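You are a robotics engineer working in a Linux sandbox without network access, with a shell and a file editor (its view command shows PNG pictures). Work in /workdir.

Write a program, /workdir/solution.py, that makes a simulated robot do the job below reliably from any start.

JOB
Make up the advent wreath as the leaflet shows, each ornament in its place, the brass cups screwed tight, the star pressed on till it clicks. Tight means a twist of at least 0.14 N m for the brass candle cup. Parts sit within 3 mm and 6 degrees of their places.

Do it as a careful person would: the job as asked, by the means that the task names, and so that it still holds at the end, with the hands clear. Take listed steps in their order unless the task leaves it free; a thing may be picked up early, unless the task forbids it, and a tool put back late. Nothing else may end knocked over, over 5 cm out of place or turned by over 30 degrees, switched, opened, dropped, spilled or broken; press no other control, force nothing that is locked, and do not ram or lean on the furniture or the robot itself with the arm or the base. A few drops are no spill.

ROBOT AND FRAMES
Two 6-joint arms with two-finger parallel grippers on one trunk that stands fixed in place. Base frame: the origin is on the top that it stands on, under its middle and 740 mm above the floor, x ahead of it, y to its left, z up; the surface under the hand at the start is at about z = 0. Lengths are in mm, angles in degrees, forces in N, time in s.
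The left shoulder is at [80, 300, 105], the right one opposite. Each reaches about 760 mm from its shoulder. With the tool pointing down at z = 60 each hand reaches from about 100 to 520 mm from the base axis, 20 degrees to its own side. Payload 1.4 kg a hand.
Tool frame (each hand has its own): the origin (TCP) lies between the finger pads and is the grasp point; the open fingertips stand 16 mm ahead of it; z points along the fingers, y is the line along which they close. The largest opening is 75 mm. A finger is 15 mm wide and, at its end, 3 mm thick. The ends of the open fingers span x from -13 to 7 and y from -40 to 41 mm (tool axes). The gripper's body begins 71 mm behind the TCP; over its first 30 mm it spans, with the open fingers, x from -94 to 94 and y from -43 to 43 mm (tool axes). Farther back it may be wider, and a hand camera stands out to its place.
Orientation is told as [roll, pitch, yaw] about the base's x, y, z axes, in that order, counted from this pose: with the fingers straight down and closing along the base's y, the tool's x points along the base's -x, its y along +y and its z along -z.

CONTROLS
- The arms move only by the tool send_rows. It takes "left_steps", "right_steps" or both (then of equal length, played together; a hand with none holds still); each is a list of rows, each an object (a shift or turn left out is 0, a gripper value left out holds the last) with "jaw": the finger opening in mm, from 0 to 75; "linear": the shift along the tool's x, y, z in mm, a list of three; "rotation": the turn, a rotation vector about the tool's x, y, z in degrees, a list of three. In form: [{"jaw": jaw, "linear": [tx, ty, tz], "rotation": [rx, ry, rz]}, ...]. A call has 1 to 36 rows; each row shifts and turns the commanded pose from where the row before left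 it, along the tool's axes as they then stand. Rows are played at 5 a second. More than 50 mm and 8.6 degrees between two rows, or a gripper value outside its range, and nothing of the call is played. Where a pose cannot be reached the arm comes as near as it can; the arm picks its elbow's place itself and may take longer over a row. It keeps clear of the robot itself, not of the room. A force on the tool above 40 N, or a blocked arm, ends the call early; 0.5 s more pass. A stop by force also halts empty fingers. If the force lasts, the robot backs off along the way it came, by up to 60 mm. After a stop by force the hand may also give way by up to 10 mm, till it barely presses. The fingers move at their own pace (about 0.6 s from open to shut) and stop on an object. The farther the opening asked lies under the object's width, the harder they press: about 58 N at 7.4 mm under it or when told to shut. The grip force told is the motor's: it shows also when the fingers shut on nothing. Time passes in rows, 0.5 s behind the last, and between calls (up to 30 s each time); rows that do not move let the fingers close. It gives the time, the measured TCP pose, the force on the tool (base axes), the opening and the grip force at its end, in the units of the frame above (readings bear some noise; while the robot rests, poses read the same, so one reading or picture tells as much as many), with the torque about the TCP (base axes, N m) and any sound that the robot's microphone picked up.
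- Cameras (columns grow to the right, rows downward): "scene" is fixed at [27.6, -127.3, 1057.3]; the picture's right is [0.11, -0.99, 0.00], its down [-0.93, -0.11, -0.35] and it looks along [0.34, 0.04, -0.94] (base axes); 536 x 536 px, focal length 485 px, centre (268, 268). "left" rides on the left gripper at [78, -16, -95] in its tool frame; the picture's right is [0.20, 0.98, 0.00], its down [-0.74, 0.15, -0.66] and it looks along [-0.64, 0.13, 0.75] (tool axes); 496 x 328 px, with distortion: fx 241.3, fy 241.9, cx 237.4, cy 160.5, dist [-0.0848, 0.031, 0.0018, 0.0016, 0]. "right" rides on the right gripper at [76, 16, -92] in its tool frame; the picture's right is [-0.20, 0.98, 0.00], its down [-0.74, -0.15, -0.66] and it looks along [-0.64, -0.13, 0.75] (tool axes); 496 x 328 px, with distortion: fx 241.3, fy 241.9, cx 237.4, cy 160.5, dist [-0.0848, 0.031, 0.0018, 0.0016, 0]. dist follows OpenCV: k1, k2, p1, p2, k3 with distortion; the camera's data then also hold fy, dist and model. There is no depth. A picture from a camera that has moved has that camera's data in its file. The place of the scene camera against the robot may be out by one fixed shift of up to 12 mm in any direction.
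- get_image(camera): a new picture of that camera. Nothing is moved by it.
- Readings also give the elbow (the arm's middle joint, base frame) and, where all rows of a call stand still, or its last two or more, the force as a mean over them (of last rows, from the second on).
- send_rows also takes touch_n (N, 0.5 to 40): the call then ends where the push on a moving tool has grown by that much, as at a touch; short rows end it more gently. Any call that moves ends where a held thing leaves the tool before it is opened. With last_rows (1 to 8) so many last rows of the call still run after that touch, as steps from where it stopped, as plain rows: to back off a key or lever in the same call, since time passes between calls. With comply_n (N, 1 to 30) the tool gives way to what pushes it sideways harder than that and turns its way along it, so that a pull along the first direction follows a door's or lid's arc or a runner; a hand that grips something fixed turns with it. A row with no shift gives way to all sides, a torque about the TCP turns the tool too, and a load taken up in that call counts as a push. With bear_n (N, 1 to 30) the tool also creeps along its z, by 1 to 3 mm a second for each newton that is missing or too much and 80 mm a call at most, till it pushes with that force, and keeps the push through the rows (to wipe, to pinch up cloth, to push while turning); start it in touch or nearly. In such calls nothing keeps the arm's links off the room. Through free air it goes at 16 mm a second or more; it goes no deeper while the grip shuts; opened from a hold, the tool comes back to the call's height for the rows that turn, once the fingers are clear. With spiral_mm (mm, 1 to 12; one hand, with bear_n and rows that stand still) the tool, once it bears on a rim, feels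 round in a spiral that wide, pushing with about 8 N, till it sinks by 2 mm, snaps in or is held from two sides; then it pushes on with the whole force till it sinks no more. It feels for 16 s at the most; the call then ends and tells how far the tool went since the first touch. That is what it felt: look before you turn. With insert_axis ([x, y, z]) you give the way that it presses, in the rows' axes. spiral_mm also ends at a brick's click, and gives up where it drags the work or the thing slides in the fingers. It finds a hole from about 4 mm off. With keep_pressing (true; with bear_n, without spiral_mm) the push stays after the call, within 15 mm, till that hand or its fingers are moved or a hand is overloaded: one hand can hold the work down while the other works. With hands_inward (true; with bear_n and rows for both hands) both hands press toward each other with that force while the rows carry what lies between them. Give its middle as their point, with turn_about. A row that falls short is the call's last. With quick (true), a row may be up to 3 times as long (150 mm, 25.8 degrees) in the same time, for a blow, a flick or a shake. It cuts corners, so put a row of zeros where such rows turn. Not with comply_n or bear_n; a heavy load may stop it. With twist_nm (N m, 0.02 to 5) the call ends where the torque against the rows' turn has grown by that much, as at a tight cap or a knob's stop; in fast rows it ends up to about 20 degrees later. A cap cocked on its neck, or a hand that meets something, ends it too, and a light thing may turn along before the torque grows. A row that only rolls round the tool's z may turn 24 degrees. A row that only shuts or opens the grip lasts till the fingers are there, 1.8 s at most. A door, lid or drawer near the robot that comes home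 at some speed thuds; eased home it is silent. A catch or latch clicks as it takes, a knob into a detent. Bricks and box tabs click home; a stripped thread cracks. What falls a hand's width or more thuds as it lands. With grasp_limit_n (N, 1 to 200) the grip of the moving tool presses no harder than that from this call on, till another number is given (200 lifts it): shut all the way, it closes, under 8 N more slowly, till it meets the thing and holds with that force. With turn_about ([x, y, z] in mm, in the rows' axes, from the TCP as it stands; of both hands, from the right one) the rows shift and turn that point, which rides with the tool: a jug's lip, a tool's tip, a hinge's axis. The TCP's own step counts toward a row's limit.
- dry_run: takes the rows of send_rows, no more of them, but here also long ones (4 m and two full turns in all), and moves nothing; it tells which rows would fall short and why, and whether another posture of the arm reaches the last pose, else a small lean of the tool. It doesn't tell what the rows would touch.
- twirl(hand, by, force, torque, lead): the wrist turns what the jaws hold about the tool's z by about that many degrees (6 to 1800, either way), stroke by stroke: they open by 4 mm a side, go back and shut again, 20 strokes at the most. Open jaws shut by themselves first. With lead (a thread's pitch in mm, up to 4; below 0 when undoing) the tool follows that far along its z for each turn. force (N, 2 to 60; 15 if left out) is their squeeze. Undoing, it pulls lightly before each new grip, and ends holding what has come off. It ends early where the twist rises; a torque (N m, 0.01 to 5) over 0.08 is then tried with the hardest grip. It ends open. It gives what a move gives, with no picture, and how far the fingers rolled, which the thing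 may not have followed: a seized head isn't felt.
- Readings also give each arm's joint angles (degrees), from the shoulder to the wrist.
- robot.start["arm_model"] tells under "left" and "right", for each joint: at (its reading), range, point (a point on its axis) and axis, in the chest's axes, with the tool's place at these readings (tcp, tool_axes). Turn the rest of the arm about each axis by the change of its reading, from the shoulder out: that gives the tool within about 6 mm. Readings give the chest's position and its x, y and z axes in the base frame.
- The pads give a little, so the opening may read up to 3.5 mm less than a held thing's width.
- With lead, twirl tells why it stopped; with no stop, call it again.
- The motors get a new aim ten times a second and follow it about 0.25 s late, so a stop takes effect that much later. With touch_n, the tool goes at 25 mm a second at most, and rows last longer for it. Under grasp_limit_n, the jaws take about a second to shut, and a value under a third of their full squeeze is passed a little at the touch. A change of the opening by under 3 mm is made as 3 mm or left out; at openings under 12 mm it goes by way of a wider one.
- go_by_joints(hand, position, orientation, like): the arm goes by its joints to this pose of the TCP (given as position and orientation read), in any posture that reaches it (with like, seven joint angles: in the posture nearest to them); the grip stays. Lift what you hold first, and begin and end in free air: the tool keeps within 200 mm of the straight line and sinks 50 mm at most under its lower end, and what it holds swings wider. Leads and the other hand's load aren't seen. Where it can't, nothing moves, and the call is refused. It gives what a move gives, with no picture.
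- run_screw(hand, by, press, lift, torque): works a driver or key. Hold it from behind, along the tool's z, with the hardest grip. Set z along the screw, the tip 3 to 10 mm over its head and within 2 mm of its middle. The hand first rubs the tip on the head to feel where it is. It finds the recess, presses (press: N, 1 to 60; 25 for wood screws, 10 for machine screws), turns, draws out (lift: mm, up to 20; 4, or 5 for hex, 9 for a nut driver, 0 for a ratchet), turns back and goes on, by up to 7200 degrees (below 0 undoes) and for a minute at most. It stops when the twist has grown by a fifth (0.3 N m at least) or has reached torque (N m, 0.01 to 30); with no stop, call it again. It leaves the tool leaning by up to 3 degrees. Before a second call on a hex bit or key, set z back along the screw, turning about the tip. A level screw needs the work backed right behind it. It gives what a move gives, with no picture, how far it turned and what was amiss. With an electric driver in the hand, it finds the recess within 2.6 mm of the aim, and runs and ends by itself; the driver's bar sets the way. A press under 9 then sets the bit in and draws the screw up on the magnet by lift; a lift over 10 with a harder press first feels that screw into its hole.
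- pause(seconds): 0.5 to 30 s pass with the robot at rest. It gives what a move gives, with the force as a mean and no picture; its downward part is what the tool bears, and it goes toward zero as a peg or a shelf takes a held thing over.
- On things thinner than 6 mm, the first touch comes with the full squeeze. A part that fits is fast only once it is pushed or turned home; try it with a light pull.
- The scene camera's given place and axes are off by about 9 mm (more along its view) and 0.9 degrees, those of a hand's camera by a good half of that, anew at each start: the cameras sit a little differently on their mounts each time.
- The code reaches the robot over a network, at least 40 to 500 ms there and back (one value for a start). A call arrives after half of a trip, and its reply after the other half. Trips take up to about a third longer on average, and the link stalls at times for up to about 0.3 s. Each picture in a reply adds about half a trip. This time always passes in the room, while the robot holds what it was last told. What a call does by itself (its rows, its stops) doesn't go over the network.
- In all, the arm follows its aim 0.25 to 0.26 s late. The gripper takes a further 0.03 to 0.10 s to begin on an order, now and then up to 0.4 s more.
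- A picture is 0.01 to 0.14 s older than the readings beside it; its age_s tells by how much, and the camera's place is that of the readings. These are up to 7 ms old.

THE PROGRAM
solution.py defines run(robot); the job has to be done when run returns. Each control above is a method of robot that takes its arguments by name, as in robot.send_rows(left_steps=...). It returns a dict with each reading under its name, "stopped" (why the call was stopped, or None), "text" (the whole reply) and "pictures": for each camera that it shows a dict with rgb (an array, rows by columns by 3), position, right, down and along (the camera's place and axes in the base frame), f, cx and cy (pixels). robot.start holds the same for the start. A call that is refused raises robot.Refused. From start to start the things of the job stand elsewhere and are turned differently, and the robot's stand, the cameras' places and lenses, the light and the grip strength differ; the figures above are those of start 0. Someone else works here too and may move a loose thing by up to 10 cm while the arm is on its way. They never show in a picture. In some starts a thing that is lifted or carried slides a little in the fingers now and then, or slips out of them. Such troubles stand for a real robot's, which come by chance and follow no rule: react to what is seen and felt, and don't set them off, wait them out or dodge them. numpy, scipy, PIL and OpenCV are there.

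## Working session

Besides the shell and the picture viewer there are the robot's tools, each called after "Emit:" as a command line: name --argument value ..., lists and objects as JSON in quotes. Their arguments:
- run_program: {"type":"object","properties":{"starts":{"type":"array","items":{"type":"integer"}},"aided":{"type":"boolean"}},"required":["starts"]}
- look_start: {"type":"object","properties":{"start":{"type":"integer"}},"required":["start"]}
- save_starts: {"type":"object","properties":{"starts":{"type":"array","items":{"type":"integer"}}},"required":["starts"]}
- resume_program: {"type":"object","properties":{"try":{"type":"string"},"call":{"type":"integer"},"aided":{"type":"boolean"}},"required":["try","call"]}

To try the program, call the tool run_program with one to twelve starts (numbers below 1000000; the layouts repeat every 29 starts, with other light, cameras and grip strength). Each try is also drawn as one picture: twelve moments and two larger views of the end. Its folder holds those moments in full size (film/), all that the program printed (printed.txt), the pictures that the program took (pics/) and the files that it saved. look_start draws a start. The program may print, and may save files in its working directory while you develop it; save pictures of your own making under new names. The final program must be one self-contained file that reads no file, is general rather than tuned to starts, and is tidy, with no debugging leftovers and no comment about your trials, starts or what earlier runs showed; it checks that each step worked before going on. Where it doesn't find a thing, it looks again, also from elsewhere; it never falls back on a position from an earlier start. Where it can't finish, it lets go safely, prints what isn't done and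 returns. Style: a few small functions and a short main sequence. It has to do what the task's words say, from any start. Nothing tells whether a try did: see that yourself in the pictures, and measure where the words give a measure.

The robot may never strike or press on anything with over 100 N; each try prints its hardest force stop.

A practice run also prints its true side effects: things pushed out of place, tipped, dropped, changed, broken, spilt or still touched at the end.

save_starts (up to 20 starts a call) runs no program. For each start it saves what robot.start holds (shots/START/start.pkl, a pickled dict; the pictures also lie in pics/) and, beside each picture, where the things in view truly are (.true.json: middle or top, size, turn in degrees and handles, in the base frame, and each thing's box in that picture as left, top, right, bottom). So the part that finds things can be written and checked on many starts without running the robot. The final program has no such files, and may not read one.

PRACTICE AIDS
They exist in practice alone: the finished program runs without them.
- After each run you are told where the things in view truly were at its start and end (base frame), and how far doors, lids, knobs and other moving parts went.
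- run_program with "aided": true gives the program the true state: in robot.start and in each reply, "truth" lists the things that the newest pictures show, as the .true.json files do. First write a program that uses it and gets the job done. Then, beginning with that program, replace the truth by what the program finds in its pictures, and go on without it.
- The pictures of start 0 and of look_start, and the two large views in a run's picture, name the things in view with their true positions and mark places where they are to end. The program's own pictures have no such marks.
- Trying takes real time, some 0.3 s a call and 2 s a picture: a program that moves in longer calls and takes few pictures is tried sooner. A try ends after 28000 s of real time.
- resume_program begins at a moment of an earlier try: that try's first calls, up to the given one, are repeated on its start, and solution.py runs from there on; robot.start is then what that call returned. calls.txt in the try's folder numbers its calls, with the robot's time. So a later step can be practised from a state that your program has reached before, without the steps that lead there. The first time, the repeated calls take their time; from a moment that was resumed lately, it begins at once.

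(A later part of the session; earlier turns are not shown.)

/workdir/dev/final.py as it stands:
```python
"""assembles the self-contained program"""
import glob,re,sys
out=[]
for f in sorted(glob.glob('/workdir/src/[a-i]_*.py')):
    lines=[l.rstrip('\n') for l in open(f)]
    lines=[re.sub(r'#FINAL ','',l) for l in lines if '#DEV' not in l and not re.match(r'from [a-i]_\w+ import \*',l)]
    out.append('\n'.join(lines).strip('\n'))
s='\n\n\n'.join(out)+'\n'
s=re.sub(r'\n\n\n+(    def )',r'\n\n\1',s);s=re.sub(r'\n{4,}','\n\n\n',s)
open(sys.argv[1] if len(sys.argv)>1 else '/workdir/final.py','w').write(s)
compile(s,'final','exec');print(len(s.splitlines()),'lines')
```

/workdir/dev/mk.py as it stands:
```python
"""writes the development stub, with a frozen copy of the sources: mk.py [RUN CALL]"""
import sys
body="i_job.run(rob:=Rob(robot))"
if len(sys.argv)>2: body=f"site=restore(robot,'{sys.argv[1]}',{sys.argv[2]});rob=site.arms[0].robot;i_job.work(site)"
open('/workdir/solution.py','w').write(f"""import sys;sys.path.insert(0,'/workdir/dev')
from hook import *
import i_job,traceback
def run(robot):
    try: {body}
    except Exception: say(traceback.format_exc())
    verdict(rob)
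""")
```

```bash
cd /workdir; cat src/d_shapes.py; cat dev/hook.py; cat dev/sum.sh dev/sg.sh
```

```text
from c_wreath import *
# ---------------------------------------------------------------- shapes and colours of the parts


def lathe(*rings):
    """Corner points of a convex body of revolution, from (height, radius) pairs."""
    around = spin(2, np.arange(0, 360, 15.))[:, :, 0]
    return np.vstack([around * radius + height * UP for height, radius in rings])


def ball(height, radius):
    return lathe(*[(height + radius * np.sin(a), radius * np.cos(a)) for a in np.radians(np.arange(-90, 91, 15))])


def block(x, y, z):
    return np.array(list(itertools.product(x, y, z)), float)


def star_points(height, outer, inner, half):
    """The five arms of the star, which stands in the x-z plane."""
    outline = [spin(1, 36. * k) @ (UP * (inner if k % 2 else outer)) + height * UP for k in range(10)]
    arms = [[outline[k - 1], outline[k], outline[k + 1], outline[(k + 5) % 10]] for k in range(0, 10, 2)]
    return [np.vstack([np.array(arm) + [0, y, 0] for y in (-half, half)]) for arm in arms]


STEM = [("wood", lathe((0, 3), (1, 4), (17.6, 4)), 0), ("green", lathe((17.6, 8), (25.6, 8)), 0)]
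# Each part is a list of convex pieces: colour, corner points above the part's foot, roughness.
SHAPES = {
    "cup": [("gold", lathe((0, 12), (9, 12)), 0), ("gold", lathe((9, 19), (10.2, 19)), 0),
            ("gold", lathe((10.2, 13.5), (29.7, 13.3), (30, 13)), 0)],
    "candle": [("red", lathe((0, 10.5), (92, 10.5), (101, 1)), 0)],
    "fir": [("wood", lathe((0, 4.5), (1, 5.5), (17.6, 5.5)), 0), ("wood", lathe((17.6, 10.7), (28, 10.7)), 0),
            ("green", lathe((28.2, 22), (30.2, 23), (48, 12.6)), 0), ("green", lathe((48, 17.8), (50, 17.8), (67.5, 9.9)), 0),
            ("green", lathe((67.5, 12.8), (69.5, 12.8), (87.3, 6.9)), 0), ("green", lathe((87.3, 7.9), (106, 6.5)), 0),
            ("wood", lathe((106, 2.5), (113, 2.5), (114, 1.5)), 0)],
    "star": [("gold", lathe((0, 7), (10, 7)), 0)] + [("gold", arm, 0) for arm in star_points(18, 17.5, 8.5, 4)],
    "blue": STEM + [("blue", ball(41, 15), 0)],
    "gold": STEM + [("gold", ball(41, 15), 0)],
    "cone": STEM + [("cone", lathe((24, 9), (30, 15), (38, 16), (46, 12)), 2), ("snow", lathe((49, 12), (55, 11), (61, 5)), 0)],
    "rose": STEM + [("pink", lathe((26, 7), (33, 11.5)), 2), ("pink", lathe((33, 11.5), (39, 17.5), (45, 14.5), (48, 8)), 2)],
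    "candle board": [("grey", block((-85, 85), (-110, 110), (0, 8)), 0), ("grey", block((16, 64), (-100, 100), (8, 26)), 0)],
    "trimmings board": [("grey", block((-85, 85), (-110, 110), (0, 8)), 0), ("grey", block((-56, -24), (-100, 100), (8, 26)), 0),
                        ("grey", block((19, 61), (19, 61), (8, 26)), 0), ("grey", block((38, 42), (-42, -38), (8, 15)), 0)],
}
BOARD_HOLES = {"candle board": block([40], (-75, -25, 25, 75), [26]),
               "trimmings board": np.vstack([block([-40], (-75, -25, 25, 75), [26]), [40, 40, 26]])}
REACHES = (8, 6, 4, 3, 2, 1.5, 1.5)   # how far from a silhouette its edges are sought, round by round
# How many there are; main colour; height of the middle; the tilts at which it can rest, and those at which it may be let go.
Kind = collections.namedtuple("Kind", "count colour core tilts stable")
KINDS = {
    "cup": Kind(4, "gold", 15, (0, 30, 52, 106, 180), (0, 30, 106)),
    "candle": Kind(4, "red", 50, (0, 90), (0, 90)),
    "fir": Kind(1, "green", 50, (0, 103), (103,)),
    "star": Kind(1, "gold", 18, (0, 97), (97,)),
    "blue": Kind(1, "blue", 41, (0, 73), (73,)),
    "gold": Kind(1, "gold", 41, (0, 73), (73,)),
    "cone": Kind(1, "cone", 38, (0, 73), (73,)),
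    "rose": Kind(1, "pink", 39, (0, 73), (73,)),
}


class Part:
    """A thing of the job. Its pose is that of its foot; below floor it is sunk in a hole."""

    def __init__(self, kind, pose, floor=-99.):
        self.kind, self.pose, self.floor = kind, pose, floor
        self.shape = SHAPES[kind]
        self.score = 1.   # how well it explained the pictures in which it was found
        self.seat = None   # on the wreath
        self.turned, self.fast = 0, False   # how far it has been screwed in; whether it is screwed or pressed tight

    @property
    def core(self):
        return put(self.pose, KINDS[self.kind].core * UP)

    @property
    def tilt(self):
        return angle(self.pose[1][:, 2], UP)

    def at(self, pose):
        return Part(self.kind, pose, self.floor)


def lowest(part):
    return min(put(part.pose, points)[:, 2].min() for _, points, _ in part.shape)


def grown(mask, by):
    return cv2.dilate(mask.astype(np.uint8), cv2.getStructuringElement(cv2.MORPH_ELLIPSE, (2 * by + 1,) * 2)) > 0


def cone_mask(brown, brightness):
    """The pine cone's body shows as brown specks among dark ones."""
    specks = brown & (cv2.blur(brown.astype(np.float32), (9, 9)) > 0.08)
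    body = grown(grown(specks, 5) & (brown | (brightness < 0.16)), 1) & (brightness < 0.36)
    return cv2.morphologyEx(body.astype(np.uint8), cv2.MORPH_CLOSE, np.ones((3, 3))) > 0


def glints(rgb, gold):
    """Small burnt-out patches that adjoin brass."""
    patches, _ = ndimage.label((rgb[..., 0] > 247) & (rgb[..., 1] > 235))
    small = [i for i, box in enumerate(ndimage.find_objects(patches), 1) if max(patches[box].shape) < 90]
    return np.isin(patches, np.intersect1d(small, patches[grown(gold, 1)]))


def colour_masks(view):
    """Where each of the parts' colours shows in a view; "plain" is where bright ground shows."""
    if view.masks is None:
        rgb = view.rgb.astype(np.float32)
        high, low = rgb.max(2), rgb.min(2)
        greys = rgb[(high - low < 0.22 * high) & (high > 90) & (high < 250)]
        view.balance = np.float32(0.6 / (np.median(greys, axis=0) if len(greys) else np.full(3, 150)))
        hue, sat, val = cv2.split(cv2.cvtColor(cv2.GaussianBlur(rgb * view.balance, (0, 0), 0.6), cv2.COLOR_RGB2HSV))
        hue = wrap(hue - 120) + 120
        warm = (hue > 17) & (hue < 58)
        brass = grown(ndimage.binary_opening(warm & (sat > 0.52) & (val > 0.24), iterations=1), 12)
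        view.masks = masks = {
            "gold": brass & warm & ((sat > 0.52) & (val > 0.05) | (val > 0.88) & (sat > 0.2)),
            "red": (hue > -12) & (hue < 8) & (sat > 0.4) & (sat * val > 0.05),
            "pink": (hue > -35) & (hue < -4) & (sat > 0.22) & (sat < 0.62) & (val > 0.1),
            "blue": (hue > 205) & (hue < 245) & (sat > 0.42) & (sat * val > 0.045),
            "green": (hue > 95) & (hue < 170) & (sat > 0.25) & (val > 0.06),
        }
        masks["gold"] |= glints(rgb, masks["gold"])
        masks["green"] |= ~grown(~grown(masks["green"], 8), 9) & (hue > 85) & (hue < 180) & (sat > 0.07)
        coloured = grown(ndimage.binary_opening(np.any(list(masks.values()), axis=0)), 2)
        free = ~coloured & (view.covered == 0)
        masks["cone"] = free & cone_mask(free & (hue > -10) & (hue < 38) & (sat > 0.2) & (val < 0.28), val)
        masks["wood"] = warm & (sat > 0.2) & (sat < 0.62) & (val > 0.15)
        masks["plain"] = ~np.any(list(masks.values()), axis=0) & (val > 0.3)
    return view.masks


def hulls(view, part):
    """For each piece above the floor: colour, roughness, and its outline's corners in the room and in the picture."""
    for colour, points, rough in part.shape:
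        points = put(part.pose, points)
        if points[:, 2].max() > part.floor + 1:
            points[:, 2] = np.maximum(points[:, 2], part.floor)
            pixels = view.project(points)
            corners = cv2.convexHull(pixels.astype(np.float32), returnPoints=False)[:, 0]
            yield colour, rough, points[corners], pixels[corners]


def paint(canvas, pixels, value=1):
    cv2.fillConvexPoly(canvas, (pixels * 8).round().astype(np.int32), value, cv2.LINE_8, 3)


def scale_at(view, point):
    return view.focal[0] / max((point - view.pose[0]) @ view.pose[1][:, 2], 30)


def unhidden(view, part, others):
    """The view, with what other parts hide of this part or blur with it counted as covered."""
    colour_masks(view)
    hidden = np.zeros_like(view.covered)
    sight, foot = part.core - view.pose[0], max(part.floor, lowest(part))
    for other in others:
        if other is not part and angle(other.core - view.pose[0], sight) < 45:
            alike = KINDS[other.kind].colour == KINDS[part.kind].colour
            if alike or norm((other.core - view.pose[0])[:2]) < norm(sight[:2]) + 15:
                for _, _, _, pixels in hulls(view, other if alike else Part(other.kind, other.pose, max(other.floor, foot))):
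                    paint(hidden, pixels)
    view = copy.copy(view)
    view.covered = view.covered | grown(hidden, 2)
    return view


def outward(pixels):
    sides = np.roll(pixels, -1, axis=0) - pixels
    return unit(np.c_[sides[:, 1], -sides[:, 0]]), norm(sides)


def outline(view, part):
    """Evenly spread points of each piece's silhouette: colour, roughness, points, pixels and outward normals."""
    pieces = list(hulls(view, part))
    sides = [outward(piece[3]) for piece in pieces]
    for i, ((colour, rough, points, _), (normals, lengths)) in enumerate(zip(pieces, sides)):
        ends = np.cumsum(lengths)
        along = np.linspace(0, ends[-1], int(np.clip(ends[-1] / 1.5, 8, 150)), endpoint=False)
        side = np.minimum(np.searchsorted(ends, along, side="right"), len(ends) - 1)
        share = (1 - (ends[side] - along) / np.maximum(lengths[side], 1e-6))[:, None]
        spots = points[side] * (1 - share) + np.roll(points, -1, axis=0)[side] * share
        at = view.project(spots)
        free = view.sees(at, 4) & (spots[:, 2] > part.floor + 1.5)
        for j, (other, (other_normals, _)) in enumerate(zip(pieces, sides)):
            if j != i:
                free &= ((at + normals[side]) @ other_normals.T - (other[3] * other_normals).sum(1)).max(1) > 0.5
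        if free.any() and colour != "snow":
            yield colour, rough, spots[free], at[free], normals[side][free]


def sample(image, pixels):
    pixels = pixels.astype(np.float32)
    return cv2.remap(image, pixels[..., 0], pixels[..., 1], cv2.INTER_LINEAR, borderMode=cv2.BORDER_REPLICATE)


def find_edges(view, colour, pixels, normals, reach):
    """How far along each normal the colour ends, to a fraction of a pixel; NaN where it is not seen to."""
    steps = np.arange(-reach - 2, reach + 2.1, 1.)
    inside = sample(colour_masks(view)[colour].view(np.uint8), pixels[:, None] + normals[:, None] * steps[:, None]) > 0
    ends = inside[:, :-3] & inside[:, 1:-2] & ~inside[:, 2:-1] & ~inside[:, 3:]
    places = steps[1:-2] + 0.5
    shift = places[np.where(ends, abs(places), 99).argmin(1)]
    line = pixels[:, None] + normals[:, None] * (shift[:, None] + np.arange(-2.75, 3, 0.5))[..., None]
    good = ends.any(1) & view.sees(line[:, 2:-2], 1).all(1)
    if colour != "cone":
        colours = sample(view.rgb, line) * view.balance
        good &= norm(colours[:, :2].mean(1) - colours[:, -2:].mean(1)) > 0.14
        colours **= 2.2
        contrast = colours[:, :2].mean(1) - colours[:, -2:].mean(1)
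        share = np.einsum("nkc,nc->nk", colours - colours[:, -2:].mean(1, keepdims=True), contrast)
        share = np.clip((share / np.maximum(norm(contrast) ** 2, 1e-6)[:, None] - 0.5) * 1.6 + 0.5, 0, 1)
        shift += share.sum(1) * 0.5 - 3
    return np.where(good, shift, np.nan)


def edge_points(view, part, reach):
    """Silhouette points with the edges found within reach (mm) of them: points, pixels, normals, spreads."""
    found = [np.zeros((0, 8))]
    scale = scale_at(view, part.core)
    for colour, rough, points, pixels, normals in outline(view, part):
        shift = find_edges(view, colour, pixels, normals, max(2, round(max(reach, 2 * rough) * scale)))
        spread = np.full(len(points), 0.9 + rough * scale * np.sqrt(len(points) / 3 + 4))
        found.append(np.c_[points, pixels + normals * shift[:, None], normals, spread][~np.isnan(shift)])
    return np.split(np.vstack(found), [3, 5, 7], axis=1)


def edge_misses(view, part, reach):
    """A function that tells how badly the part's silhouette lies on the edges, for a motion of part or camera."""
    points, pixels, normals, spread = edge_points(view, part, reach)
    points, slack = put(inverse(part.pose), points), max(reach * scale_at(view, part.core), 2)

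    def gaps(pose, camera):
        return ((view.project(put(pose, points), camera) - pixels) * normals).sum(1)

    weights = min(1, 3 / slack) / np.hypot(spread[:, 0], gaps(part.pose, view.pose) * 2 / slack)
    return lambda pose=part.pose, camera=view.pose: without_bloom(gaps(pose, camera), weights)


def refine(misses, poses, pivots):
    """One Gauss-Newton step on some poses, each turning about its pivot; misses(*poses) gives the residuals."""
    def moved(steps):
        return [compose((pivot + step[:3], turn(step[3:])), shifted(pose, -pivot))
                for pose, pivot, step in zip(poses, pivots, steps.reshape(-1, 6))]

    now, steps = misses(*poses), np.eye(6 * len(poses))
    slopes = np.stack([(misses(*moved(step)) - now) / 0.01 for step in steps * 0.01], 1)
    return moved(-np.linalg.solve(slopes.T @ slopes + 1e-3 * steps, slopes.T @ now))


def fit_part(views, part, prior, reaches=REACHES):
    """The part, moved until its silhouette lies on the edges in the views."""
    for reach in reaches:
        edges = [edge_misses(view, part, reach) for view in views]
        part = part.at(*refine(lambda at: np.concatenate([prior(at)] + [misses(at) for misses in edges]), [part.pose], [part.core]))
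    return part


def without_bloom(gaps, weights, bloom=0.5):
    """Weighted gaps, less the share that an outline seen a little too fat or thin accounts for."""
    total = weights @ weights + 1e-9
    return weights * (gaps - (1 - 1 / np.sqrt(1 + total * bloom ** 2)) * (weights ** 2 @ gaps) / total)


def near_pose(pose, shift, tilt, twist=30., about=0.):
    """A prior that holds a pose near this one, at a point of its axis; shift may differ by axis."""
    def prior(at):
        return np.r_[(put(at, about * UP) - put(pose, about * UP)) / shift, turn_of(pose[1].T @ at[1]) / [tilt, tilt, twist]]
    return prior


def likeness(views, part, enough=0.45):
    """From 0 to 1, how well the part at its pose explains the colours there and next to it, if enough of it shows."""
    right = wrong = 0.
    shown = []
    for view in views:
        masks, scale = colour_masks(view), scale_at(view, part.core)
        pieces = sorted(hulls(view, part), key=lambda piece: -norm(piece[2].mean(0) - view.pose[0]))
        rim = int(5 * scale) + 1
        corners = np.vstack([piece[3] for piece in pieces] or [-99, -99])
        low = np.clip(corners.min(0).astype(int) - rim, 0, view.rgb.shape[1::-1])
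        high = np.clip(corners.max(0).astype(int) + rim + 2, 0, view.rgb.shape[1::-1])
        if (high > low).all():
            box = np.s_[low[1]:high[1], low[0]:high[0]]
            body, free = np.zeros((high - low)[::-1], np.uint8), view.covered[box] == 0
            for piece in pieces:
                paint(body, piece[3] - low, 1 + (piece[0] == "snow"))
            own, inside = masks[KINDS[part.kind].colour][box] & free, body == 1
            fitting = np.any([masks[colour][box] for colour in {piece[0] for piece in pieces} - {"snow"}], axis=0)
            right += (inside & fitting & free).sum() / scale
            beside = (own & grown(body, rim) & ~inside).sum() - (own & (body == 2)).sum() / 2
            wrong += ((inside & masks["plain"][box] & free).sum() + beside) / scale
            shown.append((inside & own).sum() / max(inside.sum(), 1))
    return right / (right + wrong + 1) * min(1, sum(shown) / min(len(views), 2.5) / enough) if shown else 0.
"""development logging: wraps the robot, records calls and views"""
import sys,pickle,numpy as np,time
sys.path.insert(0,'/workdir/src')
np.set_printoptions(precision=2,suppress=True,linewidth=220)
LOGF=None
def say(*a):
    global LOGF
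    if LOGF is None: LOGF=open('dev.txt','w')
    print(*a,file=LOGF,flush=True)
class Rob:
    def __init__(s,robot): s._r=robot;s.start=robot.start;s.Refused=robot.Refused;s.n=0;s.truth={};s.last=[];s.note(robot.start);s.f=open('calls.pkl','wb');s.verbose=False
    def note(s,r):
        if 'truth' in r:
            s.all=r['truth']
            if r.get('pictures'): s.last=s.last[-8:]+[s.all]
            for t in r['truth']: s.truth[t['name']]=t
        if 'clock' in r: s.clock=r['clock']
    def __getattr__(s,name):
        if name=='all': raise AttributeError(name)
        def call(**k):
            r=getattr(s._r,name)(**k);s.n+=name!='dry_run';s.note(r)
            pickle.dump((s.n,name,k,{a:b for a,b in r.items() if a!='pictures'}),s.f);s.f.flush()
            if name!='get_image':
                ex={a:b for a,b in r.items() if not a.startswith(('left_','right_','chest','left joints','right joints')) and a not in('text','pictures','truth','clock') and b is not None}
                if ex and 'torque grew' not in str(ex) or s.verbose:
                    side=k.get('hand') or ('left' if 'left_steps' in k else 'right')
                    say('   #',s.n,side,'f',r.get(side+'_ft_force'),'t',r.get(side+'_ft_torque'),'w',r.get(side+'_grip_width'),str(ex)[:110])
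            return r
        return call
    def find(s,word): return [t for t in s.all if word in t['name']]
VF=None
def keep(view,rob,tag=''):
    global VF
    if VF is None: VF=open('views.pkl','wb')
    pickle.dump(dict(n=rob.n,tag=tag,side=view.arm.side,rgb=view.rgb,pose=view.pose,joints=view.joints,width=view.width,mount=view.arm.mount,tool=view.arm.pose,focal=view.focal,middle=view.middle,dist=view.dist,truth=getattr(rob,'all',None)),VF);VF.flush()
def loadall(f):
    o=[]
    with open(f,'rb') as h:
        while True:
            try:o.append(pickle.load(h))
            except Exception:return o
NAMES={'cup':'brass candle cup','candle':'red advent candle','fir':'tall wooden fir','blue':'blue bauble pick','gold':'gold bauble pick','cone':'pine cone pick','rose':'pink rose pick','star':'tree star'}
MID=dict(cup=15,candle=50,fir=57,star=18,blue=28,gold=28,cone=31,rose=24.5)
def truth(site,part,foot=None):
    """true place (aided): measured minus true, and wreath motion"""
    rob=site.arms[0].robot
    if not hasattr(rob,'all'): return ''
    W=rob.truth.get('wreath base')
    if W is None: return ''
    a=np.radians(W['yaw']+90);c=np.array(W['centre'],float)+[8.7*np.cos(a),8.7*np.sin(a),0]
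    if not hasattr(site,'w0'): site.w0=c,W['yaw'],np.r_[site.middle[:2]-c[:2],0]
    m=part.pose[0]+part.pose[1][:,2]*MID[part.kind];ts=[t for t in rob.all if t['name']==NAMES[part.kind]]
    d=c-site.w0[0];ws=' WREATH %s %s'%(d[:2].round(),W['yaw']-site.w0[1]) if np.linalg.norm(d)>1.5 or abs(W['yaw']-site.w0[1])>1 else ''
    if not ts: return '| unseen'+ws
    t=min(ts,key=lambda t:np.linalg.norm(t['centre']+site.w0[2]-m))
    return '| err %s tilt %s foot %s yaw %s'%((m-t['centre']-site.w0[2]).round(),t.get('tilt'),t['foot_top_z'][0],t['yaw'])+ws
def checkpoint(site):
    rob=site.arms[0].robot;keepers=[(a.robot,a.reply,a.blind.masks) for a in site.arms]
    for a in site.arms: a.robot=a.reply=a.blind.masks=None
    pickle.dump(site,open(f'site{rob.n}.pkl','wb'))
    for a,k in zip(site.arms,keepers): a.robot,a.reply,a.blind.masks=k
    say('checkpoint',rob.n,'clock',rob.clock,'cpu %.0f'%time.process_time())
def restore(robot,run,n):
    import glob
    site=pickle.load(open(glob.glob(f'/workdir/runs/{run}*/site{n}.pkl')[0],'rb'));rob=Rob(robot);rob.n=n
    for a in site.arms: a.robot=rob;a.reply=robot.start
    for p in site.parts: p.turned=getattr(p,'turned',0)
    return site
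def verdict(rob):
    """true final state, from all that was seen in the last views (aided)"""
    if not hasattr(rob,'all'): return
    T={}
    for ts in rob.last[-6:]:
        for t in ts: T[t['name'],tuple(np.round(np.array(t['centre'])/6))]=t
    W=[t for t in T.values() if t['name']=='wreath base']
    if not W: return say('VERDICT no wreath')
    W=W[0];a=np.radians(W['yaw']+90);c=np.array(W['centre'][:2])+8.7*np.array([np.cos(a),np.sin(a)]);bad=[]
    for k,seat,z in [('cup',s,34) for s in(1,3,5,7)]+[('candle',s,45) for s in(1,3,5,7)]+[('fir',8,16.5),('star',8,122),('blue',2,16.5),('cone',0,16.5),('rose',4,16.5),('gold',6,16.5)]:
        p=c+(74*np.array([np.cos(a+seat*np.pi/4),np.sin(a+seat*np.pi/4)]) if seat<8 else 0);ts=[t for t in T.values() if t['name']==NAMES[k]]
        t=min(ts,key=lambda t:np.linalg.norm(t['centre'][:2]-p)) if ts else None
        if t is None: bad.append(f'{k}{seat} unseen');continue
        d=np.linalg.norm(t['centre'][:2]-p);y=(t['yaw']-W['yaw']+90)%180-90
        if d>2.7 or abs(t['foot_top_z'][0]-z)>.6 or t.get('tilt',0)>3 or k=='star' and abs(y)>3: bad.append(f"{k}{seat} off {d:.0f} z {t['foot_top_z'][0]} tilt {t.get('tilt')} yaw {y}")
    say('VERDICT',bad or 'OK','clock',rob.clock,'cpu %.0f'%time.process_time())
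#!/bin/bash
for d in $(ls -d /workdir/runs/$1* | sort -t t -k3 -n); do echo "=== $(basename $d) $(grep learnt $d/dev.txt | sed 's/.*\] //')"; grep -E "TROUBLE|VERDICT|Error|SLIP|no watch|stopped|heard|WREATH" $d/dev.txt | grep -v "'snap'" | sed -E 's/ f \[[^]]*\] t \[[^]]*\]//; s/TROUBLE//; s/.*(WREATH.*)/\1/' | uniq | cut -c1-${W:-120}; done
#!/bin/bash
W=300 /workdir/dev/seg.sh $1 $2 $3 | sed -E 's/held \[[^]]*\] fix \[[^]]*\]( \[[^]]*\.[^]]*\])?//; s/([0-9]\.[0-9])[0-9]+/\1/g; s/ yaw.*//; s/stopped in row//' | grep -v -E "stands (fir|star)|askew|checkpoint" | cut -c1-${C:-125}
```

```bash
cd /workdir; python dev/mk.py; cat solution.py; python dev/final.py; cp -r src /tmp/src_034
```

```text
import sys;sys.path.insert(0,'/workdir/dev')
from hook import *
import i_job,traceback
def run(robot):
    try: i_job.run(rob:=Rob(robot))
    except Exception: say(traceback.format_exc())
    verdict(rob)
2078 lines
```

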